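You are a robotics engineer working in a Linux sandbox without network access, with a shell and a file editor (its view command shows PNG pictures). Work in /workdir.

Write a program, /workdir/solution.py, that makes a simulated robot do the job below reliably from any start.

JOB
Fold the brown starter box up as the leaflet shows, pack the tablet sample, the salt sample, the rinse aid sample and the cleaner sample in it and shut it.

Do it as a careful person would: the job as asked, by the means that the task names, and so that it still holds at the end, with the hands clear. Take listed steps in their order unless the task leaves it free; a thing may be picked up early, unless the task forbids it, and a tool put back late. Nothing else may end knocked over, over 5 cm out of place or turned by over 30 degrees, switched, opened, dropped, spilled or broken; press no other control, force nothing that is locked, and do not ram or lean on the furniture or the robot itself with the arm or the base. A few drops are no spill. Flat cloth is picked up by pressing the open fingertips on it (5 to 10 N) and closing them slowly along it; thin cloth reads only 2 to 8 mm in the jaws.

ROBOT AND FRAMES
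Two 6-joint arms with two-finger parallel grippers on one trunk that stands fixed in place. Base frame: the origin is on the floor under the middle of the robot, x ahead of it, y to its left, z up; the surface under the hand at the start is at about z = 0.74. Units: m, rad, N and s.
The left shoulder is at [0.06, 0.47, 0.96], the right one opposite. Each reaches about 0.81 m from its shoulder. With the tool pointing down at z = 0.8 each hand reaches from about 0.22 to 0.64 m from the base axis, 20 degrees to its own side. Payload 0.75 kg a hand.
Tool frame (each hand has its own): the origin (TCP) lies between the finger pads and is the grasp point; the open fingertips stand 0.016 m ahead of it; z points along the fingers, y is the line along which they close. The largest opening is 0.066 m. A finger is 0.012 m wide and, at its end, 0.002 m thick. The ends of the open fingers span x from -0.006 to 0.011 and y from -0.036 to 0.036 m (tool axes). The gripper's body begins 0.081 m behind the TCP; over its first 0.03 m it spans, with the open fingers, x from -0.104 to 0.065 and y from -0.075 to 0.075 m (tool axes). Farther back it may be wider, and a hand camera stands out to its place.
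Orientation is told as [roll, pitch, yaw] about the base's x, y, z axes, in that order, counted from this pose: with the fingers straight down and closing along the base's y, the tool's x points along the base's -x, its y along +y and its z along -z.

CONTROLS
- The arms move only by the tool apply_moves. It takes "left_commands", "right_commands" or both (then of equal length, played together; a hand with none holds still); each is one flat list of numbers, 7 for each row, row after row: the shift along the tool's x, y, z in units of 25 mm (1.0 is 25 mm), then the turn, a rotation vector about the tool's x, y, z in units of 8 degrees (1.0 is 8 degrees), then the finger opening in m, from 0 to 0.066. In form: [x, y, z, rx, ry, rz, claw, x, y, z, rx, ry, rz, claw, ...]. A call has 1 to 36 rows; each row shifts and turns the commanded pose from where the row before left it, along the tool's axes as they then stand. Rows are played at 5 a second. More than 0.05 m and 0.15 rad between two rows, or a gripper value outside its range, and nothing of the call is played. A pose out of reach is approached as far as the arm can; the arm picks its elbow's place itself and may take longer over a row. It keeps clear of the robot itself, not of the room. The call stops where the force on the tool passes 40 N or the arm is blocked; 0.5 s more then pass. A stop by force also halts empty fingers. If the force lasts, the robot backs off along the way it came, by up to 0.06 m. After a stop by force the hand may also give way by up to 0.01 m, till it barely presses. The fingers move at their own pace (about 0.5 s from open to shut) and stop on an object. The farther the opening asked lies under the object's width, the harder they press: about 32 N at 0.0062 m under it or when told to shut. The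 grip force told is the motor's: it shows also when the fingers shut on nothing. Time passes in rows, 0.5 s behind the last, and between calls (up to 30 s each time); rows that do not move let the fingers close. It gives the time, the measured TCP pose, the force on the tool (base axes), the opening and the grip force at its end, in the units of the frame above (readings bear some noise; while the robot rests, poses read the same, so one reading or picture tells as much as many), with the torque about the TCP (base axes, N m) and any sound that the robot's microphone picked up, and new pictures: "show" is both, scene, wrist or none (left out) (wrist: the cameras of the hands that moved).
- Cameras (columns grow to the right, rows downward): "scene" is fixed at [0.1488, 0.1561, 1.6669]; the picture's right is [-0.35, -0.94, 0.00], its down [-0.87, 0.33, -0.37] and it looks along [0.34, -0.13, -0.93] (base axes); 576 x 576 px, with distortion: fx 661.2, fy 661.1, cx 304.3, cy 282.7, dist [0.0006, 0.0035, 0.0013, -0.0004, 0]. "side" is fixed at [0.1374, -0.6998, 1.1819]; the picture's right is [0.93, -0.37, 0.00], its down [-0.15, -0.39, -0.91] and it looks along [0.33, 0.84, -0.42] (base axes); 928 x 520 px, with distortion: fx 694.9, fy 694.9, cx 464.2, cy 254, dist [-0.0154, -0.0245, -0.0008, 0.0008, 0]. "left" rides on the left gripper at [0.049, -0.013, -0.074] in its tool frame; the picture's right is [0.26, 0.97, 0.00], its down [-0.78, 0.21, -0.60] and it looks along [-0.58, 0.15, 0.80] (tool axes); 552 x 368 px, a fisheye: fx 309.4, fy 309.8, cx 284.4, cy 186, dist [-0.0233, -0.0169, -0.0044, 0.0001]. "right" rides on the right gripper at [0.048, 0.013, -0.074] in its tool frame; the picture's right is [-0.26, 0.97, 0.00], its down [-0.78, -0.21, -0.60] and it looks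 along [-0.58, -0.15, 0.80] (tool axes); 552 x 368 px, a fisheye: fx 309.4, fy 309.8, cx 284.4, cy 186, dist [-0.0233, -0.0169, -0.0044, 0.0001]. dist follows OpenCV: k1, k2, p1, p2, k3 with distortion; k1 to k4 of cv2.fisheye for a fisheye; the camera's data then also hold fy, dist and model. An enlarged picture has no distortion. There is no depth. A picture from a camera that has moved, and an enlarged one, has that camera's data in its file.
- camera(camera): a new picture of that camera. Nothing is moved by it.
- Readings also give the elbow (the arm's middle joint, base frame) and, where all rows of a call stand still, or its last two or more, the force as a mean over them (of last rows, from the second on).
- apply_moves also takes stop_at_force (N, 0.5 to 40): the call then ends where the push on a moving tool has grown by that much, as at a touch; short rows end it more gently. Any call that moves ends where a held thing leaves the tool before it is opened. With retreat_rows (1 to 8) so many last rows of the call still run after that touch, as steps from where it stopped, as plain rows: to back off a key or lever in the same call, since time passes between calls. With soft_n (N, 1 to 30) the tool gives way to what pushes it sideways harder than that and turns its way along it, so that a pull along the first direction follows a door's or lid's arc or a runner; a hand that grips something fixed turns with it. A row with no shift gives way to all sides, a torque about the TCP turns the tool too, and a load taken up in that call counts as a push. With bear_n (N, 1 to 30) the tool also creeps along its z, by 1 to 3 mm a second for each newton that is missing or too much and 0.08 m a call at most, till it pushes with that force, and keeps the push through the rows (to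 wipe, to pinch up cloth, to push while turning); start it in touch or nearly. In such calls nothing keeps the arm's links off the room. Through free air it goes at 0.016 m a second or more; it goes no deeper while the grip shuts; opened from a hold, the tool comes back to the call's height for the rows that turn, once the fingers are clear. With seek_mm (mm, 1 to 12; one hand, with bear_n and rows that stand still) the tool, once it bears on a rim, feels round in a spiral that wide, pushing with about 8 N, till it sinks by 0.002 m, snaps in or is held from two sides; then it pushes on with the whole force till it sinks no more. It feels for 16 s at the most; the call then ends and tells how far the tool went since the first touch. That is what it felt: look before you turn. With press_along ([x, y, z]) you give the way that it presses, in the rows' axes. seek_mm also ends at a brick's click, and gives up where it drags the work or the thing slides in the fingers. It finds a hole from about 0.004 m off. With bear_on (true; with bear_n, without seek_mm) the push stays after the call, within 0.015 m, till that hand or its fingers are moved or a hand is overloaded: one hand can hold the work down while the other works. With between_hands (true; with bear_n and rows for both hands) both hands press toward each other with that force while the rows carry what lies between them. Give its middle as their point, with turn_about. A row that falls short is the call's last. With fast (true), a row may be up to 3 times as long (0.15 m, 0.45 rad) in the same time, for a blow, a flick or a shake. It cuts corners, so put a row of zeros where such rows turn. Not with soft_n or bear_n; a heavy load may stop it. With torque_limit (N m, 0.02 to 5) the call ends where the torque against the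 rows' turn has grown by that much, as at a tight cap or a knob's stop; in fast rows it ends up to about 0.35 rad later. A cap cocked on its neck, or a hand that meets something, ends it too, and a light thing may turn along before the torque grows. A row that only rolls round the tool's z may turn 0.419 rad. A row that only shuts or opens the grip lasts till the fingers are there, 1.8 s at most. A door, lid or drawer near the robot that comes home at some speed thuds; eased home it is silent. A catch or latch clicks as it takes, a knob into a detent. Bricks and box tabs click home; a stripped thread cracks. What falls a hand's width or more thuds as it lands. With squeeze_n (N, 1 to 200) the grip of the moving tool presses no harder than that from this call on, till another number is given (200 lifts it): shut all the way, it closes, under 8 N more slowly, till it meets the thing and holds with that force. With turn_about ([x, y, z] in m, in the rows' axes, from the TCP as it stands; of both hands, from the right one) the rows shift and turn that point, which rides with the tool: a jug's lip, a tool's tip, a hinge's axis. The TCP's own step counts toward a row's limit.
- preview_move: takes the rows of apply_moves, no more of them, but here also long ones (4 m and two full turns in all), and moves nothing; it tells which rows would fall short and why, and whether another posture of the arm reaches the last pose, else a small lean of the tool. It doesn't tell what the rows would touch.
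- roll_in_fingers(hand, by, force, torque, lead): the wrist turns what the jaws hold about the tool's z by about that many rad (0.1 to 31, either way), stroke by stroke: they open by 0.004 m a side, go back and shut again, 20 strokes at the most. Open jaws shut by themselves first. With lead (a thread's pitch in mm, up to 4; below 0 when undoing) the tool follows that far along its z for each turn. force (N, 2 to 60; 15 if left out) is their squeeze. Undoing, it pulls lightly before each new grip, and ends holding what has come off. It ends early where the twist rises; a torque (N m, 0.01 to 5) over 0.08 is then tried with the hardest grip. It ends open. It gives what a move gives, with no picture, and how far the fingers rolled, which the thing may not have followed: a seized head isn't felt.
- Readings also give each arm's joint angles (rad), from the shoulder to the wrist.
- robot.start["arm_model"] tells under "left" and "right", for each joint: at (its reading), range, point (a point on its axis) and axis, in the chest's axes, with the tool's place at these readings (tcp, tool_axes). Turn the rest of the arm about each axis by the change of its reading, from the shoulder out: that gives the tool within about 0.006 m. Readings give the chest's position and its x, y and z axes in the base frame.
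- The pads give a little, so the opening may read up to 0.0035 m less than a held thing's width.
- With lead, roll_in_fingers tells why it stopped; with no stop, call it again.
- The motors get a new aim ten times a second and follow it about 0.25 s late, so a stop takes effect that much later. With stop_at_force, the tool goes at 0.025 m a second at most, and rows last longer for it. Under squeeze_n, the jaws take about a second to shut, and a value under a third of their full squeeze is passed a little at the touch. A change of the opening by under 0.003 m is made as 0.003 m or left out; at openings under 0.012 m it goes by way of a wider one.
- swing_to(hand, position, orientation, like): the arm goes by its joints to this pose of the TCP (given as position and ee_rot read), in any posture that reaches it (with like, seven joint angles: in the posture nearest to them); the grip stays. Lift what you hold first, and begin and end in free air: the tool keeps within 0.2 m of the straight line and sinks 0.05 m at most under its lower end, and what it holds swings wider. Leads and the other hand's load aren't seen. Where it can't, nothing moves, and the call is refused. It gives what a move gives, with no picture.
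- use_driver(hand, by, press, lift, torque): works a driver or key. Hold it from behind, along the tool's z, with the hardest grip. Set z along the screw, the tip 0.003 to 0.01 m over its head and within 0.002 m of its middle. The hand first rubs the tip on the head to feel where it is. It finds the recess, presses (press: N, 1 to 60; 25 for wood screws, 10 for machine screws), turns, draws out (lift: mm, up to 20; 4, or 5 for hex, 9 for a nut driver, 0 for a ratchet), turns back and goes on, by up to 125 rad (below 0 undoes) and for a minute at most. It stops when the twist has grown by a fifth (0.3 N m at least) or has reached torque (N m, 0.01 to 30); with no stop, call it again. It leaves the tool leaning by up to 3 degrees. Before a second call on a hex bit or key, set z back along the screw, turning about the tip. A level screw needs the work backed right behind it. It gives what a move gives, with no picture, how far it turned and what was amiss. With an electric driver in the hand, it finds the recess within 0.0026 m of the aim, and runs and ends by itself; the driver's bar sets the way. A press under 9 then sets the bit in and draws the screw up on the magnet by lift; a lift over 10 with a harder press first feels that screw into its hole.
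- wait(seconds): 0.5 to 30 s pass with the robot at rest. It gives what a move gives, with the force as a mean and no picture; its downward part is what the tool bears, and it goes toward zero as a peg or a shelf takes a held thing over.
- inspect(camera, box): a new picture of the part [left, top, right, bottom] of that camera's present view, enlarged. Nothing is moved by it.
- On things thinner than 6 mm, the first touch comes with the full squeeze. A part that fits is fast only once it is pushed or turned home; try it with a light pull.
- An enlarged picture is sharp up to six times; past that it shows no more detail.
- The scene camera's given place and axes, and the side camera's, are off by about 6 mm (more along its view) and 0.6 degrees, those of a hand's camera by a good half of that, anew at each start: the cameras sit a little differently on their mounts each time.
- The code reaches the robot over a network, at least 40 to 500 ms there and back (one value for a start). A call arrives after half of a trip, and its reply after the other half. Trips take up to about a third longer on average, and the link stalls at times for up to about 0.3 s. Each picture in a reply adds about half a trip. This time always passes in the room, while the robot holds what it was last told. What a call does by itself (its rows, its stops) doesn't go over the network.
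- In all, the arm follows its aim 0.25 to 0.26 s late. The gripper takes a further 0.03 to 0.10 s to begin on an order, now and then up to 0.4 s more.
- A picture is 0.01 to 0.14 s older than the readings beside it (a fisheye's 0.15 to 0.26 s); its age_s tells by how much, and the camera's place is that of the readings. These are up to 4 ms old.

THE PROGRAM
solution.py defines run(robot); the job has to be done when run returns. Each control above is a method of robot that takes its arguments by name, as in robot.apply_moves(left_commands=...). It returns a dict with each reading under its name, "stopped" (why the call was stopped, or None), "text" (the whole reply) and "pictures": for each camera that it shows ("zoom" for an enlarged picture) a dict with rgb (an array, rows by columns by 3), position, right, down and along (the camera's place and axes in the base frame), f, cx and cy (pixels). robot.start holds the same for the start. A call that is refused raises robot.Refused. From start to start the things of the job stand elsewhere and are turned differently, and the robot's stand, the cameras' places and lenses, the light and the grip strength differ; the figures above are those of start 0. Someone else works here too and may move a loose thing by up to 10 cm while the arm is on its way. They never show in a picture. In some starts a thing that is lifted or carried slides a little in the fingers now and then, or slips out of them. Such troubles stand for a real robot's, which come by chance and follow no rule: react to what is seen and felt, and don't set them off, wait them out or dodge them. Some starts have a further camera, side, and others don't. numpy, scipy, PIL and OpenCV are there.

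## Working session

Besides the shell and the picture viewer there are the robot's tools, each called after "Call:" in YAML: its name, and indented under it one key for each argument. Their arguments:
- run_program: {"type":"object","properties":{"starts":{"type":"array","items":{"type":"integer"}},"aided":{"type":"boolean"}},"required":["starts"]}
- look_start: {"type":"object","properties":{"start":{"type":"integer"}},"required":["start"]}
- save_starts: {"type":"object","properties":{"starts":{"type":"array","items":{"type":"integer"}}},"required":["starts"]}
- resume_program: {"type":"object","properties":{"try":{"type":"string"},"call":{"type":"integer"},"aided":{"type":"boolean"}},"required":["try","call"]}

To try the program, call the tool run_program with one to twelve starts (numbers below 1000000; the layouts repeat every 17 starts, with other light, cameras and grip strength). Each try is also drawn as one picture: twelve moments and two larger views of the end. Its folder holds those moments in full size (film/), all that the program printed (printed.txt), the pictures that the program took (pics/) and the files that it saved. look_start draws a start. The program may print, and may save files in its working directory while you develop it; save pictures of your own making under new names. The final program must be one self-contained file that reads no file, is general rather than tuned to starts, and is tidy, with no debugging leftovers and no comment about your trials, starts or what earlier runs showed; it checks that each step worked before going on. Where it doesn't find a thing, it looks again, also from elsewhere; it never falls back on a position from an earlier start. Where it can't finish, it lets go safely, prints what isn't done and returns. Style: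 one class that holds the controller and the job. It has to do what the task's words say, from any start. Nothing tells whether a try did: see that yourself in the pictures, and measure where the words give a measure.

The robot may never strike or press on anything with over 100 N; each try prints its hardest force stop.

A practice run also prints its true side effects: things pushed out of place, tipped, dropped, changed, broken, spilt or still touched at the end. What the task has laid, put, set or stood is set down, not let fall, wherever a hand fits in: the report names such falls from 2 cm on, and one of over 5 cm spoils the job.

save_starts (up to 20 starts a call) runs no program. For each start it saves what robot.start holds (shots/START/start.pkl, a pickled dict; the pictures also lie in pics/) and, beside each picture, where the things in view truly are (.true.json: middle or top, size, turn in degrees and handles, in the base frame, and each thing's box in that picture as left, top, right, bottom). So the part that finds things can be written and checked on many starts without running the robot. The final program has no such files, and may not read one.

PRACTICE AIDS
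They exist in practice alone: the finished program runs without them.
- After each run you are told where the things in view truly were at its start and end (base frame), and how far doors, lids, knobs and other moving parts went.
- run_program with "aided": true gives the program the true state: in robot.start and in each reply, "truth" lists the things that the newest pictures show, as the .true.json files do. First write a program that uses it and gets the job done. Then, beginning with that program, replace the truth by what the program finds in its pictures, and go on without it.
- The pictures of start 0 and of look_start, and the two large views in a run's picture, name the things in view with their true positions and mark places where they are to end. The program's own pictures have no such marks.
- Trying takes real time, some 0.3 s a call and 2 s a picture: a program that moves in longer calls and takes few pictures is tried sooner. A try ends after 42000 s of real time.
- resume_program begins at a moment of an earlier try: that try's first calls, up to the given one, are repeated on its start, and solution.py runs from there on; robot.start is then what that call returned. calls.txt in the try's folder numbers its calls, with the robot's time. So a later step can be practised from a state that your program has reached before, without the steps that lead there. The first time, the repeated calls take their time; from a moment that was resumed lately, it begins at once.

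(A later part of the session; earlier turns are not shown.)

```bash
cd /workdir && ls && ls runs | tail -5 && wc -l src/* && cat exp/all.py && cat dev/mk.py
```

```text
dev
exp
pics
runs
shots
solution.py
src
start0
view
110_start8
111_start5
112_start15
113_start15
114_start15
   190 src/10_head.py
   202 src/20_arm.py
   148 src/25_plan.py
   517 src/30_vision.py
   108 src/35_things.py
   454 src/40_fold.py
   193 src/50_pack.py
   186 src/60_job.py
  1998 total
class Exp(Base):
    def main(s):
        if not s.ops: s.calibrate(); s.survey_table()
        if s.angle('wing+')<12 and s.angle('wing-')<12: s.fold_tray()
        if s.angle('back')<10: s.fold_lid(); s.fill()
        s.shut(); log('DONE')
"""mk.py exp.py [run_dir checkpoint]: builds solution.py for a practice run"""
import sys,glob,pickle,base64,zlib
src=''.join(open(f).read() for f in sorted(glob.glob('src/[1-8]*.py')))+open('dev/devlib.py').read()+''.join(open(f).read() for f in sorted(glob.glob('exp/lib_*.py')))+open(sys.argv[1]).read()
st='None'
if len(sys.argv)>2:
    d=glob.glob(f'runs/{sys.argv[2]}'+('' if '_' in sys.argv[2] else '*'))[0]; b=open(f'{d}/ck_{sys.argv[3]}.pkl','rb').read(); st=f'__import__("base64").b64decode({base64.b64encode(b)!r})'
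    print('resume',d,'call',pickle.loads(b)['_n'])
src+=f'\ndef run(robot): devrun(robot,Exp,{st})\n'
compile(src,'s','exec'); open('solution.py','w').write(src)
```

```bash
cd /workdir && cat src/10_head* src/20_arm* 
```

```text
"""Fold the starter box, pack the four samples and shut it."""
import re
from collections import Counter

import cv2
import numpy as np
from scipy.optimize import minimize
from scipy.spatial import ConvexHull, cKDTree
from scipy.spatial.transform import Rotation

MM = 0.001
DEG = np.pi / 180
TABLE = 0.74
HANDS = ("left", "right")
OTHER = {"left": "right", "right": "left"}
SIDE = {"left": 1, "right": -1}
OPEN = 0.066
UP = np.array([0.0, 0.0, 1.0])
FREE = np.zeros(3)
HOVER = 0.11

# A move's cost grows by one for each degree of strain in a joint and by two for each mm of room that it lacks.
EASY_COST, WORST_COST = 22, 160

# Arm: link lengths, joint limits and the behaviour of the servos.
SHOULDER = {hand: np.array([0.06, 0.47 * SIDE[hand], 0.96]) for hand in HANDS}
UPPER_ARM = np.array([0.05955, 0.0, 0.3])
FOREARM = 0.3
WRIST = 0.1998
JOINT_LOW = np.array([-2.0, -1.2, 0.42, -1.9, 0.2, -2.9])
JOINT_HIGH = np.array([2.0, 1.17, 2.7, 1.9, 2.05, 2.9])
EASY_LOW = np.array([-110, -60, 42, -100, 22, -150]) * DEG
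EASY_HIGH = np.array([110, 60, 150, 100, 112, 150]) * DEG
TRUNK_FRONT, TRUNK_TOP = 0.172, 0.895
READ_SIGNS = {"left": np.array([-1, 1, 1, -1, 1, -1]), "right": np.ones(6)}
FRICTION_BAND = np.array([0.09, 0.78, 0.36, 0.14, 0.18, 0.14]) * DEG
SAG = np.array([0.0, 0.144, 0.13, 0.4, 0.4, 0.0]) * DEG
STIFFNESS = np.array([43.0, 250.0, 227.0, 10.4, 37.0, 10.4])
TOOL_DOWN = np.diag([-1.0, 1.0, -1.0])
FLANGE = np.array([[0.0, 0.0, 1.0], [0.0, 1.0, 0.0], [-1.0, 0.0, 0.0]])

# Hand, in tool axes (mm). A finger is given for the +y side of a shut hand.
FINGERTIP = np.array([2.6, 0.0, 16.5]) * MM
FINGER = np.array([
    [7.4, 0.5, 17.0], [-2.1, 0.5, 16.2], [7.4, 1.6, 17.0], [-2.1, 1.6, 16.2],
    [16.5, 5.0, -28], [15, 26, -28], [-19, 5, -28], [-19, 26, -28],
    [27, 6, -42], [27, 26, -42], [27, 7, -60], [27, 26, -60],
    [-33, 7, -64], [-33, 26, -64], [12, 7, -81], [12, 26, -81], [-26, 7, -81], [-26, 26, -81]]) * MM
FINGER_OUTLINE = [((7.4, 1.6, 17.0), (12.0, 16.6, -10.0)), ((7.4, 0.6, 17.0), (-2.1, 0.5, 16.2)),
                  ((-2.1, 0.5, 16.2), (-13.5, 3.5, -13.8))]
FINGER_FACES = ConvexHull(FINGER).equations
HAND_BLOCKS = np.array([((-30, -75, -109), (16, 75, -81)), ((-33, -40, -109), (30, 40, -100)),
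                        ((40, -27, -96), (66, 27, -70)), ((-104, -24, -158), (-52, 24, -104)),
                        ((-55, -22, -150), (22, 22, -105)), ((-42, -32, -215), (22, 32, -145))]) * MM

# The blank, lying flat (mm): x across, y from the front wall to the lid, z up from the card's middle.
CARD = 3.0
PANELS = {
    "base": (None, None, None, [(-91.5, -71.5), (91.5, -71.5), (91.5, 71.5), (-91.5, 71.5)], ""),
    "front": ("base", (0, -71.5), (-1, 0), [(-91.5, -116.5), (91.5, -116.5), (91.5, -71.5), (-91.5, -71.5)], "13"),
    "top": ("front", (0, -116.5), (-1, 0), [(-88.5, -123.5), (88.5, -123.5), (88.5, -116.5), (-88.5, -116.5)], "13"),
    "inner": ("top", (0, -123.5), (-1, 0),
              [(-88.5, -123.5), (-85.5, -165.5), (-68, -165.5), (-65, -168.5), (-35, -168.5), (-32, -165.5),
               (32, -165.5), (35, -168.5), (65, -168.5), (68, -165.5), (85.5, -165.5), (88.5, -123.5)], "013579a"),
    "back": ("base", (0, 71.5), (1, 0), [(-91.5, 71.5), (91.5, 71.5), (91.5, 116.5), (-91.5, 116.5)], "13"),
    "lid": ("back", (0, 116.5), (1, 0), [(-87, 116.5), (87, 116.5), (87, 249.5), (-87, 249.5)], ""),
    "flap": ("lid", (0, 249.5), (1, 0), [(-82, 249.5), (82, 249.5), (70, 286), (-70, 286)], "123"),
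}
for sign, mark in ((1, "+"), (-1, "-")):
    for name, parent, pivot, axis, corners, cuts in (
            ("side", "base", (91.5, 0), (0, -1), [(91.5, -68), (136.5, -68), (136.5, 68), (91.5, 68)], "1"),
            ("ear", "side" + mark, (115, -68), (-1, 0),
             [(94, -68), (94, -126), (124.5, -126), (134.7, -105.5), (134.7, -68)], "0123"),
            ("rear", "side" + mark, (115, 68), (1, 0),
             [(135, 68), (135, 100.5), (124.5, 121), (94.3, 121), (94.3, 68)], "0123"),
            ("wing", "lid", (87, 183), (0, -1),
             [(87, 243), (87, 124), (95, 125.5), (103, 130.5), (110, 138), (117, 148.5), (124.5, 164), (124.5, 229)],
             "1234567")):
        PANELS[name + mark] = (parent, (sign * pivot[0], pivot[1]), (axis[0], sign * axis[1]),
                               [(sign * x, y) for x, y in corners], cuts)
FOLDS = [name for name in PANELS if name != "base"]

# The samples, in packing order: size (mm), tint (log of red and of blue over green), and berth in the box (mm, degrees).
SAMPLES = {"rinse aid": ((64, 32, 18), (-0.52, 0.47), (-35, 35, 0)),
           "cleaner": ((56, 36, 18), (0.50, -0.90), (35, 34, 0)),
           "tablet": ((62, 40, 18), (0.26, 0.52), (-31, -21, 90)),
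           "salt": ((62, 40, 18), (-0.82, -0.04), (31, -21, 90))}
CORNERS = np.array([(x, y, z) for x in (-0.5, 0.5) for y in (-0.5, 0.5) for z in (0, 1)])

# Where each unknown sits in the vector that the pictures refine, and how well it is known beforehand.
SLOTS = {"left": slice(0, 12), "right": slice(12, 24), "scene": slice(24, 30), "box": slice(30, 33)}
SLOTS.update({"left camera": slice(6, 12), "right camera": slice(18, 24)})
SLOTS.update({name: slice(33 + i, 34 + i) for i, name in enumerate(FOLDS)})
ARM_SPREAD = np.r_[np.array([1.2, 1.2, 1.2, 3, 2.5, 3]) * DEG, [4 * MM] * 3, [0.4 * DEG] * 3]
SPREAD = np.r_[ARM_SPREAD, ARM_SPREAD, [8 * MM] * 3, [0.7 * DEG] * 3, 0.05, 0.05, 0.3, [0.5] * len(FOLDS)]

# How an edge of the card shows in a picture, and how far each kind is trusted.
OUTLINE, DARK_LINE, SHADING = range(3)
TRUST = np.array([1.0, 0.7, 0.5])

# Shapes (degrees) from which a chain of panels is fitted: unrolled, sprung back and rolled; open, ajar and shut.
SHAPES = ({"front": 47, "top": 18, "inner": 1}, {"front": 45, "top": 55, "inner": 58}, {"front": 89, "top": 75, "inner": 103},
          {"back": 10, "lid": 14}, {"back": 50, "lid": 35}, {"back": 88, "lid": 92})


def turn(vector):
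    angle = np.sqrt(vector[0] ** 2 + vector[1] ** 2 + vector[2] ** 2)
    if angle < 1e-12:
        return np.eye(3)
    x, y, z = np.asarray(vector) / angle
    cross = np.array([[0, -z, y], [z, 0, -x], [-y, x, 0]])
    return np.eye(3) + np.sin(angle) * cross + (1 - np.cos(angle)) * cross @ cross


def turn_vector(matrix):
    return Rotation.from_matrix(matrix).as_rotvec()


def about_x(angle):
    c, s = np.cos(angle), np.sin(angle)
    return np.array([[1, 0, 0], [0, c, -s], [0, s, c]])


def about_y(angle):
    c, s = np.cos(angle), np.sin(angle)
    return np.array([[c, 0, s], [0, 1, 0], [-s, 0, c]])


def about_z(angle):
    c, s = np.cos(angle), np.sin(angle)
    return np.array([[c, -s, 0], [s, c, 0], [0, 0, 1]])


def unit(vector):
    vector = np.asarray(vector, float)
    return vector / (np.linalg.norm(vector, axis=-1, keepdims=True) + 1e-12)


def wrap(angle):
    return (angle + np.pi) % (2 * np.pi) - np.pi


def attitude(heading, tilt, roll=0.0):
    """Tool axes for fingers that lean by tilt toward heading and are rolled about themselves (degrees)."""
    return about_z(heading * DEG) @ about_y(-tilt * DEG) @ TOOL_DOWN @ about_z(roll * DEG)


def straddling(inward, tilt, lean, flip):
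    """Tool axes for jaws that close across a crease. The fingers point inward by tilt and along it by lean."""
    z = inward * np.sin(tilt * DEG) - UP * np.cos(tilt * DEG)
    y = (inward * np.cos(tilt * DEG) + UP * np.sin(tilt * DEG)) * flip
    return np.stack([np.cross(y, z), y, z], 1) @ about_y(-lean * DEG)


class Setback(Exception):
    """A step did not come out as it should."""


class Unfinished(Exception):
    """A step could not be done, for all its tries."""


class StarterBoxJob:
    def __init__(self, robot):
        self.robot = robot
        self.reply = robot.start
        self.scene_camera = robot.start["pictures"]["scene"]
        self.estimate = np.zeros(len(SPREAD))
        self.sent = {hand: self.read_pose(hand) for hand in HANDS}
        self.aim = {hand: self.read_joints(hand) for hand in HANDS}
        self.heading = {hand: np.zeros(6) for hand in HANDS}
        self.trim = {hand: np.zeros(6) for hand in HANDS}
        self.push = {hand: np.zeros(3) for hand in HANDS}
        self.width = {hand: OPEN for hand in HANDS}
        self.shades = None
        self.clicks = 0
        self.tries = Counter()
        self.last_try = None
        self.doubtful = []
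        self.samples = {}
        self.clutter = np.zeros((0, 3))
        self.mount = {}
        for hand in HANDS:
            place, axes = self.given_camera(robot.start["pictures"][hand])
            tcp, tool = self.read_pose(hand)
            self.mount[hand] = tool.T @ (place - tcp), tool.T @ axes
        self.rims = self.card_rims()
        self.slabs = self.card_slabs()
        self.grids = self.panel_grids()

    # ------------------------------------------------------------------ arm model

    @staticmethod
    def chain(hand, q):
        """TCP, tool axes, elbow and wrist for six joint angles."""
        axes = about_z(q[0]) @ about_y(q[1])
        elbow = SHOULDER[hand] + axes @ UPPER_ARM
        axes = axes @ about_y(q[2] - np.pi / 2)
        wrist = elbow + FOREARM * axes[:, 0]
        axes = axes @ about_x(q[3]) @ about_y(q[4]) @ about_x(q[5])
        return wrist + WRIST * axes[:, 0], axes @ FLANGE, elbow, wrist

    @staticmethod
    def solve(hand, tcp, tool):
        """Joint angles for a tool pose; the arm is stretched toward a pose that is out of reach."""
        reach = tcp - WRIST * tool[:, 2] - SHOULDER[hand]
        upper, lean = np.linalg.norm(UPPER_ARM), np.arctan2(UPPER_ARM[2], UPPER_ARM[0])
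        span = min(np.linalg.norm(reach), upper + FOREARM - 1e-6)
        rise = np.arctan2(reach[2], np.hypot(reach[0], reach[1]))
        rise += np.arccos((upper ** 2 + span ** 2 - FOREARM ** 2) / (2 * upper * span))
        bend = np.arccos((upper ** 2 + FOREARM ** 2 - span ** 2) / (2 * upper * FOREARM))
        q = [np.arctan2(reach[1], reach[0]), lean - rise, 1.5 * np.pi - bend - lean]
        rest = (about_z(q[0]) @ about_y(q[1] + q[2] - np.pi / 2)).T @ tool @ FLANGE.T
        return np.array(q + [np.arctan2(rest[1, 0], -rest[2, 0]), np.arccos(np.clip(rest[0, 0], -1, 1)),
                             np.arctan2(rest[0, 1], rest[0, 2])])

    def joint_axes(self, hand, q):
        """The direction of each joint's axis and a point on it."""
        _, tool, elbow, wrist = self.chain(hand, q)
        level = about_z(q[0])[:, 1]
        forearm = unit(wrist - elbow)
        directions = np.array([[0, 0, 1], level, level, forearm, turn(forearm * q[3]) @ level, tool[:, 2]])
        return directions, np.array([SHOULDER[hand], SHOULDER[hand], elbow, wrist, wrist, wrist])

    def tip_jacobian(self, hand, q):
        tcp, tool, _, _ = self.chain(hand, q)
        directions, points = self.joint_axes(hand, q)
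        return np.cross(directions, tcp + tool @ FINGERTIP - points).T

    def weight_torque(self, hand, q):
        tcp, tool, elbow, wrist = self.chain(hand, q)
        directions, points = self.joint_axes(hand, q)
        torque = np.zeros(6)
        for mass, centre, joints in ((0.8, 0.75 * elbow + 0.25 * SHOULDER[hand], 2), (0.75, (elbow + wrist) / 2, 3),
                                     (0.1, wrist, 3), (0.75, tcp + tool @ [-0.01, 0, -0.11], 6)):
            torque[:joints] -= 9.81 * mass * np.cross(directions, centre - points)[:joints, 2]
        return torque

    def read_pose(self, hand):
        angles = self.reply[hand + "_ee_rot"]
        return np.array(self.reply[hand + "_position"]), Rotation.from_euler("xyz", angles).as_matrix() @ TOOL_DOWN

    def read_joints(self, hand):
        return self.solve(hand, *self.read_pose(hand))

    def joints(self, hand):
        """The true joint angles: the readings with the calibrated offsets."""
        return self.read_joints(hand) + self.estimate[SLOTS[hand]][:6]

    def tip(self, hand, finger=0, q=None, width=None):
        """Where the middle of the fingertips is (finger 0), or the tip of the finger on the -y or +y side."""
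        tcp, tool, _, _ = self.chain(hand, self.joints(hand) if q is None else q)
        width = self.reply[hand + "_width"] if width is None else width
        return tcp + tool @ (FINGERTIP + [0, finger * width / 2, 0])

    def posture(self, hand, point, tool, finger=0, width=0.0):
        """Joint angles that put a fingertip at a point."""
        return self.solve(hand, point - tool @ (FINGERTIP + [0, finger * width / 2, 0]), tool)

    @staticmethod
    def in_range(q):
        return bool(np.all(q > JOINT_LOW) and np.all(q < JOINT_HIGH))

    def hand_parts(self, width):
        """The hand as convex parts in tool axes: the two fingers first."""
        parts = [(FINGER + [0, width / 2, 0]) * [1, side, 1] for side in (-1, 1)]
        for low, high in HAND_BLOCKS:
            parts.append(np.array(np.meshgrid(*zip(low, high))).reshape(3, -1).T)
        return parts

    def arm_parts(self, hand, q, width):
        tcp, tool, elbow, wrist = self.chain(hand, q)
        parts = [tcp + part @ tool.T for part in self.hand_parts(width)]
        corners = np.vstack([np.eye(3), -np.eye(3)]) * 0.042
        for a, b in ((wrist, elbow), (elbow, SHOULDER[hand])):
            parts.append(np.vstack([a + corners, b + corners]))
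        return parts

    # ------------------------------------------------------------------ motion

    def command_pose(self, hand, q, push):
        """The pose to ask for, so that the soft joints end up at q and press with the force push."""
        step = q - self.aim[hand]
        self.heading[hand] = np.clip(self.heading[hand] + step / (0.04 * DEG), -1, 1)
        self.aim[hand], self.push[hand] = q, push
        lead = FRICTION_BAND * self.heading[hand] - SAG * self.weight_torque(hand, q) + self.trim[hand]
        lead += self.tip_jacobian(hand, q).T @ push / STIFFNESS
        return self.chain(hand, q - self.estimate[SLOTS[hand]][:6] + lead)[:2]

    def play(self, tracks, carrying=False, **options):
        """Play rows of (joints, opening, push) for one hand or both."""
        count = max(len(track) for track in tracks.values())
        batch, sources = {hand: [] for hand in tracks}, []
        for index in range(count):
            goals = {}
            for hand, track in tracks.items():
                q, self.width[hand], push = track[min(index, len(track) - 1)]
                goals[hand] = self.command_pose(hand, q, push)
            pieces = 1 + int(max(max(np.linalg.norm(goal[0] - self.sent[hand][0]) / 0.048,
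                                     np.linalg.norm(turn_vector(self.sent[hand][1].T @ goal[1])) / 0.145)
                                 for hand, goal in goals.items()))
            sources += [index] * pieces
            for hand, (place, axes) in goals.items():
                shift = (place - self.sent[hand][0]) / pieces
                swing = turn_vector(self.sent[hand][1].T @ axes) / pieces
                for piece in range(pieces):
                    before = self.sent[hand][1] @ turn(swing * piece)
                    batch[hand].append([*(before.T @ shift / 0.025), *(swing / (8 * DEG)), self.width[hand]])
                self.sent[hand] = place, axes
        size = -(-len(sources) // -(-len(sources) // 36))
        for first in range(0, len(sources), size):
            commands = {hand + "_commands": [float(v) for row in rows[first:first + size] for v in row]
                        for hand, rows in batch.items()}
            self.reply = self.robot.apply_moves(**commands, **options)
            self.clicks += sum(line.count("click") for line in self.reply["text"].splitlines() if "heard" in line)
            stopped = self.reply["stopped"]
            if stopped:
                for hand in tracks:
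                    self.start_afresh(hand)
                if carrying or "left the tool" not in stopped:
                    raise Setback(stopped.split(";")[0])
                # Card that leaves the jaws is no mishap: the rest of the rows follow.
                row = re.search(r"row (\d+)", stopped)
                if row:
                    index = sources[min(first + int(row.group(1)), len(sources) - 1)]
                    self.play({hand: track[min(index, len(track) - 1):] for hand, track in tracks.items()})
                return
            short = [hand for hand in tracks if f"{hand} hand out of reach" in self.reply["text"]]
            for hand in short:
                self.start_afresh(hand)
            if short:
                return

    def start_afresh(self, hand):
        """After a stop, the robot holds the hand where it has got to."""
        q = self.read_joints(hand)
        self.sent[hand] = self.chain(hand, q - SAG * self.weight_torque(hand, q))[:2]
        self.aim[hand] = self.joints(hand)
        self.heading[hand], self.trim[hand], self.push[hand] = np.zeros(6), np.zeros(6), np.zeros(3)

    def swing(self, hand, q):
        """Go to a posture straight through joint space."""
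        self.trim[hand] = np.zeros(6)
        place, axes = self.command_pose(hand, q, np.zeros(3))
        angles = Rotation.from_matrix(axes @ TOOL_DOWN).as_euler("xyz")
        self.reply = self.robot.swing_to(hand=hand, position=place.tolist(), orientation=angles.tolist(),
                                         like=np.insert(q * READ_SIGNS[hand], 2, 0.0).tolist())
        self.sent[hand] = place, axes
        if self.reply["stopped"]:
            self.start_afresh(hand)
            raise Setback(self.reply["stopped"].split(";")[0])

    def set_width(self, hand, width, **options):
        if width != self.width[hand]:
            self.play({hand: [(self.aim[hand], width, self.push[hand])]}, **options)

    def line_track(self, hand, stops, step=0.01, finger=0, start=None):
        """Rows along which a fingertip runs straight from stop to stop: (point, tool axes, opening, push)."""
        q, width, push = start or (self.aim[hand], self.width[hand], self.push[hand])
        here, tool = self.tip(hand, finger, q, width), self.chain(hand, q)[1]
        track = []
        for point, axes, opening, force in stops:
            swing = turn_vector(tool.T @ axes)
            count = 1 + int(max(np.linalg.norm(point - here) / step, np.linalg.norm(swing) / min(0.13, 12 * step),
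                                abs(opening - width) / (2 * step) if finger else 0))
            for share in np.linspace(0, 1, count + 1)[1:]:
                gap = width + (opening - width) * share if finger else opening
                q = self.posture(hand, here + (point - here) * share, tool @ turn(swing * share), finger, gap)
                track.append((q, gap, push + (np.asarray(force, float) - push) * share))
            here, tool, width, push = point, axes, opening, np.asarray(force, float)
        return track

    def glide(self, hand, point, tool=None, width=None, push=(0, 0, 0), step=0.01, finger=0, **options):
        tool = self.chain(hand, self.aim[hand])[1] if tool is None else tool
        width = self.width[hand] if width is None else width
        track = self.line_track(hand, [(np.asarray(point, float), tool, width, push)], step, finger)
        self.play({hand: track}, **options)

    def settle(self, hand, tolerance=0.8 * MM, tries=3):
        """In free air, work off what the servos still miss of the aim."""
        for _ in range(tries):
            if np.linalg.norm(self.tip(hand) - self.tip(hand, q=self.aim[hand])) < tolerance:
                return
            miss = self.aim[hand] - self.joints(hand)
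            moving = np.abs(miss) > np.array([0.04, 0.04, 0.05, 0.25, 0.1, 0.5]) * DEG
            turned = moving & (miss * self.heading[hand] <= 0)
            self.heading[hand] = np.where(moving, np.sign(miss), self.heading[hand])
            self.trim[hand] = self.trim[hand] + np.where(moving, np.where(turned, 0.5, 0.9) * miss, 0)
            self.play({hand: [(self.aim[hand], self.width[hand], self.push[hand])]})

    def parked(self, hand):
        return self.posture(hand, np.array([0.30, 0.43 * SIDE[hand], 0.95]), attitude(-20 * SIDE[hand], 5))
```

```bash
cd /workdir && python3 dev/mk.py exp/all.py && cat src/25_plan* src/35_things* 
```

```text
    def trace(self, hand, stops, finger=0, step=0.005, most=5.0, extra=FREE):
        """Lead a fingertip from stop to stop against a load; what it lags is made up by a push of at most so many N."""
        for point, tool, width, push in stops:
            self.glide(hand, point, tool, width, push + extra, step, finger)
            slope = self.tip_jacobian(hand, self.aim[hand])
            lag = point - self.tip(hand, finger, width=width)
            extra = extra + 0.7 * np.linalg.solve(slope / STIFFNESS @ slope.T, lag)
            extra = extra * min(1.0, most / (np.linalg.norm(extra) + 1e-9))
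        return extra

    def come_down(self, hand, stop, finger=0):
        """Swing to above a stop and lower the fingertip to it."""
        point, tool, width, _ = stop
        above = np.r_[point[:2], max(point[2] + 0.03, TABLE + HOVER)]
        self.set_width(hand, width)
        self.swing(hand, self.posture(hand, above, tool, finger, width))
        self.glide(hand, point, tool, finger=finger, step=0.012)

    def withdraw(self, hand, way=FREE):
        """Ease the push, then leave by a shift and upward, and park."""
        tool, width = self.chain(hand, self.aim[hand])[1], self.width[hand]
        here = self.tip(hand, 0, self.aim[hand], width)
        clear = here + way + UP * 0.004
        above = np.r_[clear[:2], max(clear[2] + 0.03, TABLE + HOVER)]
        track = [(self.aim[hand], width, self.push[hand] * share) for share in (0.5, 0.0)]
        track += self.line_track(hand, [(clear, tool, width, FREE), (above, tool, width, FREE)], 0.012, start=track[-1])
        self.play({hand: track})
        self.park(hand)

    def park(self, hand):
        if np.abs(self.aim[hand] - self.parked(hand)).max() > 0.01:
            self.swing(hand, self.parked(hand))

    def back_off(self):
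        """Let go of whatever the hands hold or press, and take them out of the way."""
        for hand in sorted(HANDS, key=lambda hand: np.linalg.norm(self.push[hand])) * 2:
            try:
                if self.tip(hand)[2] < TABLE + 0.19:
                    self.set_width(hand, min(self.reply[hand + "_width"] + 0.012, OPEN))
                    self.withdraw(hand, -self.chain(hand, self.aim[hand])[1][:, 2] * 0.03)
                self.park(hand)
            except (Setback, self.robot.Refused):
                self.start_afresh(hand)

    # ------------------------------------------------------------------ keeping clear

    @staticmethod
    def panel_grids():
        """Points all over each panel."""
        grids = {}
        for name, (_, _, _, corners, _) in PANELS.items():
            corners = np.array(corners, np.float32)
            spans = [np.linspace(low, high, 2 + int((high - low) / 8)) for low, high in zip(corners.min(0), corners.max(0))]
            grids[name] = np.array([(x, y, 0) for x in spans[0] for y in spans[1]
                                    if cv2.pointPolygonTest(corners, (float(x), float(y)), True) > -0.5]) * MM
        return grids

    def card_points(self, skip=()):
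        """Points on those panels that stand up from the table."""
        points = np.vstack([shift + self.grids[name] @ axes.T
                            for name, (shift, axes) in self.panel_frames().items() if name not in skip])
        return points[points[:, 2] > TABLE + 0.007]

    def arm_points(self, hand, poses):
        """Points all over an arm in some poses of (joints, opening)."""
        shares = np.array([0.0, 0.25, 0.5])[:, None, None, None]
        points = np.vstack([(part[:, None] * shares + part * (1 - shares)).reshape(-1, 3)
                            for q, width in poses for part in self.arm_parts(hand, q, width)[:-1]])
        return np.unique(np.round(points / 0.008), axis=0) * 0.008

    def gap(self, hand, q, width, points):
        """About how far a hand is from the nearest of some points."""
        tcp, tool, _, _ = self.chain(hand, q)
        local = (points - tcp) @ tool
        local = local[np.linalg.norm(local + [0, 0, 0.1], axis=1) < 0.16]
        if not len(local):
            return 0.04
        local[:, 1] = np.abs(local[:, 1])
        fingers = ((local - [0, width / 2, 0]) @ FINGER_FACES[:, :3].T + FINGER_FACES[:, 3]).max(1).min()
        blocks = np.maximum(HAND_BLOCKS[:, 0] - local[:, None], local[:, None] - HAND_BLOCKS[:, 1]).max(2).min()
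        return min(fingers, blocks)

    def crowding(self, hand, q, width, card, arm):
        """By how many mm a hand lacks room from the table, the trunk, points on the card and points on the other arm."""
        tcp, tool, _, _ = self.chain(hand, q)
        body = tcp + np.vstack([part[4:] if len(part) > 8 else part for part in self.hand_parts(width)]) @ tool.T
        lacks = [TABLE + 0.012 - body[:, 2].min(),
                 0.008 + np.minimum(TRUNK_FRONT - body[:, 0], TRUNK_TOP - body[:, 2]).max(),
                 0.006 - self.gap(hand, q, width, card), 0.022 - self.gap(hand, q, width, arm)]
        return np.maximum(lacks, 0) / MM

    def strain(self, hand, q):
        """By how many degrees joints come too near their ends. The shoulder's stop limits the reach, and counts most."""
        excess = np.maximum(np.maximum(EASY_LOW - q, q - EASY_HIGH), 0).sum() / DEG
        return excess + excess ** 2 / 10 + 20 * max(0, q[1] - self.estimate[SLOTS[hand]][1] - JOINT_HIGH[1]) / DEG

    def rate(self, hand, options, card=None, arm=None):
        """Of options (cost, finger, stops), the one that the arm reaches best and with room to spare, and its poses."""
        card, arm = (np.zeros((0, 3)) if points is None else points for points in (card, arm))
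        rated = []
        for cost, finger, stops in options:
            keys = [stops[i] for i in np.unique(np.linspace(0, len(stops) - 1, 5).round().astype(int))]
            poses = [(self.posture(hand, point, tool, finger, width), width) for point, tool, width, _ in keys]
            cost += np.abs(np.diff([q for q, _ in poses], axis=0)).max(initial=0) // 2.6 * 100
            rated.append((cost + max(self.strain(hand, q) for q, _ in poses), finger, stops, poses))
        best = (np.inf,)
        for cost, finger, stops, poses in sorted(rated, key=lambda entry: entry[0]):
            if cost >= best[0]:
                break
            lacks = np.max([self.crowding(hand, q, width, card, arm) for q, width in poses], 0)
            if cost + 2 * lacks.sum() < best[0]:
                best = cost + 2 * lacks.sum(), finger, stops, poses, lacks
        self.note_choice(hand, *best)
        return best[:4]

    def choose(self, hand, options, card=None, arm=None):
        cost, *choice = self.rate(hand, options, card, arm)
        if cost > WORST_COST:
            raise Setback(f"the {hand} hand has no good way there")
        return choice

    def note_choice(self, hand, cost, finger, stops, poses, lacks):
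        pass

    def bearing(self, hand, point):
        """The heading from a shoulder to a point, in degrees."""
        return np.arctan2(*(point - SHOULDER[hand])[1::-1]) / DEG

    def hold_down(self, hand, spots, poses, force=13.0, widths=(OPEN, 0.035, 0.01), height=CARD):
        """Press the box on the table with both fingertips, clear of the other hand in the given poses."""
        options = []
        for cost, spot in spots:
            point = self.on_box(*spot, height)
            for veer in range(-90, 91, 15):
                for tilt in range(0, 46, 5):
                    tool = attitude(self.bearing(hand, point) + veer, tilt)
                    corner = UP * abs(tool[2] @ [4.8, 0, 0.4]) * MM
                    options += [(cost + abs(veer) / 30 + abs(tilt - 20) / 10 + (OPEN - width) * 60, 0,
                                 [(point + corner, tool, width, FREE)]) for width in widths]
        card = self.obstacles(SAMPLES if height > CARD else ())
        _, stops, _ = self.choose(hand, options, card, self.arm_points(OTHER[hand], poses))
        point, tool, width, _ = stops[0]
        self.come_down(hand, (point + UP * 0.008, tool, width, FREE))
        self.settle(hand, 1.5 * MM)
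        self.play({hand: [(self.posture(hand, point + UP * above, tool), width, -UP * force * share)
                          for above, share in ((0.004, 0), (0.001, 0), (0, 0.15), (0, 0.4), (0, 0.7), (0, 1))]})
        return point

    # ------------------------------------------------------------------ the samples and whatever else stands about

    @staticmethod
    def tints(view):
        """The log of red and of blue over green, counted from the grey of the room, and the brightness."""
        colour = cv2.GaussianBlur(np.asarray(view["rgb"], np.float32), (0, 0), 0.8) + 4
        tint, bright = np.log(colour[..., ::2] / colour[..., 1:2]), colour.mean(-1)
        grey = (bright > 45) & (bright < 220) & (np.linalg.norm(tint - [0.02, -0.08], axis=-1) < 0.16)
        return (tint - np.median(np.vstack([tint[grey], [(0.02, -0.08)] * 500]), 0)).astype(np.float32), bright

    def on_level(self, view, pixel, height):
        """The point at a height above the table that a pixel shows."""
        eye, axes = self.camera_pose(view)
        ray = np.array([0.0, 0.0, 1.0])
        for _ in range(25):
            ray = unit(ray + np.r_[(pixel - self.lens(view, ray)) / view["f"] * 0.8, 0] * ray[2])
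        ray = axes @ ray
        return eye + ray * (TABLE + height - eye[2]) / min(ray[2], -0.05)

    def floor_at(self, point):
        x, y, _ = self.in_box(np.r_[point[:2], TABLE])
        return CARD * MM * (abs(x) < 91 and -71 < y < 250)

    def block(self, place, size):
        """The corners of a sample at a place (x, y, yaw)."""
        return np.r_[place[:2], TABLE + self.floor_at(place)] + (CORNERS * size * MM) @ about_z(place[2]).T

    def fit_block(self, view, votes, middle, size):
        """The place at which a block's outline takes in the most votes, and how well it then covers them."""
        lenient = np.maximum(votes, -0.2)
        strict = votes - lenient

        def outline(place, corners=slice(None)):
            mask = np.zeros(votes.shape, np.uint8)
            pixels = np.clip(self.project(view, self.block(place, size)[corners]), -2000, 2000)
            return cv2.fillConvexPoly(mask, cv2.convexHull(np.round(pixels * 16).astype(np.int32)), 1, shift=4)

        def loss(place):
            """The sides may lie in deep shade: only on the top does a wrong colour count in full."""
            return -cv2.mean(lenient, outline(place))[0] - 0.8 * cv2.mean(strict, outline(place, slice(1, None, 2)))[0]

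        place = min((np.r_[middle[:2], yaw] for yaw in np.arange(0, 180, 15) * DEG), key=loss)
        for step in (4, 1.5):
            simplex = place + np.vstack([np.zeros(3), np.diag([MM, MM, 2 * DEG]) * step])
            place = minimize(loss, place, method="Nelder-Mead", options=dict(initial_simplex=simplex, maxfev=60)).x
        inside = outline(place) > 0
        around = cv2.distanceTransform((~inside).astype(np.uint8), cv2.DIST_L2, 3) < 0.35 * np.sqrt(inside.sum())
        return place, (votes[inside] > 0).sum() / max(1, (inside | around & (votes > 0)).sum())

    def hidden_by_card(self, view):
        """The pixels where card stands higher than the samples."""
        mask = np.zeros(view["brown"].shape, np.uint8)
        for name, (shift, axes) in self.panel_frames().items():
            points = shift + self.grids[name] @ axes.T
            points = points[points[:, 2] > TABLE + 0.02]
            if len(points) > 2:
                cv2.fillConvexPoly(mask, cv2.convexHull(np.clip(self.project(view, points), -4000, 4000).astype(np.int32)), 1)
        return mask > 0

    def blobs_of(self, view, colour):
        """Patches of a tint, at several depths of it: the middle, the area, how pale it is and each pixel's vote for it."""
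        tint, bright = self.tints(view)
        along = tint @ unit(colour) / np.linalg.norm(colour)
        across = np.abs(tint @ (unit(colour)[::-1] * [1, -1])) / np.linalg.norm(colour)
        hidden, walls = self.hidden_by_arms(view) > 0, self.hidden_by_card(view)
        for depth in (0.4, 0.52, 0.7):
            blobs = ((along > depth) & (across < 0.3 * along + 0.05) & (bright > 18) & ~hidden).astype(np.uint8)
            blobs = cv2.morphologyEx(blobs, cv2.MORPH_CLOSE, np.ones((3, 3), np.uint8))
            blobs = cv2.morphologyEx(blobs, cv2.MORPH_OPEN, np.ones((3, 3), np.uint8))
            _, labels, stats, middles = cv2.connectedComponentsWithStats(blobs)
            for label in np.flatnonzero(stats[1:, cv2.CC_STAT_AREA] > 60) + 1:
                hull = cv2.convexHull(cv2.findNonZero((labels == label).astype(np.uint8)))
                filled = cv2.fillConvexPoly(np.zeros_like(blobs), hull, 1) > 0
                lettering = filled & (bright > np.median(bright[labels == label]))
                votes = np.where(hidden, 0, np.where((blobs > 0) | lettering, 1, np.where(filled, -0.3, -1 * ~walls)))
                pale = max(0, 0.8 - np.percentile(along[labels == label], 70))
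                yield middles[label], filled.sum(), pale, votes.astype(np.float32)

    def spot_sample(self, view, name, near=None, within=0.03):
        """The best match in a view for a sample that lies flat or on its side: (quality, place, size)."""
        (length, width, height), colour, _ = SAMPLES[name]
        best = (0.0, None, None)
        for pixel, area, pale, votes in self.blobs_of(view, colour):
            middle = self.on_level(view, pixel, 0.012)
            outline = self.project(view, self.block(middle, (length, width, height))).astype(np.float32)
            if (0.3 < area / (cv2.contourArea(cv2.convexHull(outline)) + 1) < 2.2 and 0.2 < middle[0] < 0.85
                    and abs(middle[1]) < 0.5 and (near is None or np.linalg.norm(middle[:2] - near[:2]) < within)):
                for size, doubt in (((length, width, height), pale), ((length, height, width), pale + 0.08)):
                    if best[0] < 0.93 - doubt:
                        place, quality = self.fit_block(view, votes, middle, size)
                        best = max(best, (quality - doubt, place, size), key=lambda match: match[0])
        return best

    def map_clutter(self, view):
        """Points on all coloured or black things on the table, but for the box and the samples."""
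        tint, bright = self.tints(view)
        area = dict(height=0.012, cell=0.004, x_range=(0.27, 0.76), y_range=(-0.46, 0.46))
        colour, inside, x, y = self.table_map(view, np.linalg.norm(tint, axis=-1), **area)
        bright = self.table_map(view, bright, **area)[0]
        known = self.hidden_by_arms(view).astype(np.uint8)
        for shape in self.panel_corners() + [self.block(place, size) for place, size in self.samples.values()]:
            cv2.fillConvexPoly(known, cv2.convexHull(self.project(view, shape).round().astype(np.int32)), 1)
        inside &= self.table_map(view, cv2.dilate(known, np.ones((9, 9), np.uint8)), **area)[0] == 0
        things = inside & ((colour > 0.2) | (bright < 0.4 * np.median(bright[inside & (np.abs(y) < 0.25)])))
        things = cv2.morphologyEx(things.astype(np.uint8), cv2.MORPH_OPEN, np.ones((3, 3), np.uint8))
        rim = (things > cv2.erode(things, np.ones((3, 3), np.uint8))) & (x > 0.305)
        self.clutter = np.vstack([np.c_[x[rim], y[rim], np.full(rim.sum(), TABLE + z)] for z in (0.015, 0.04)])
```

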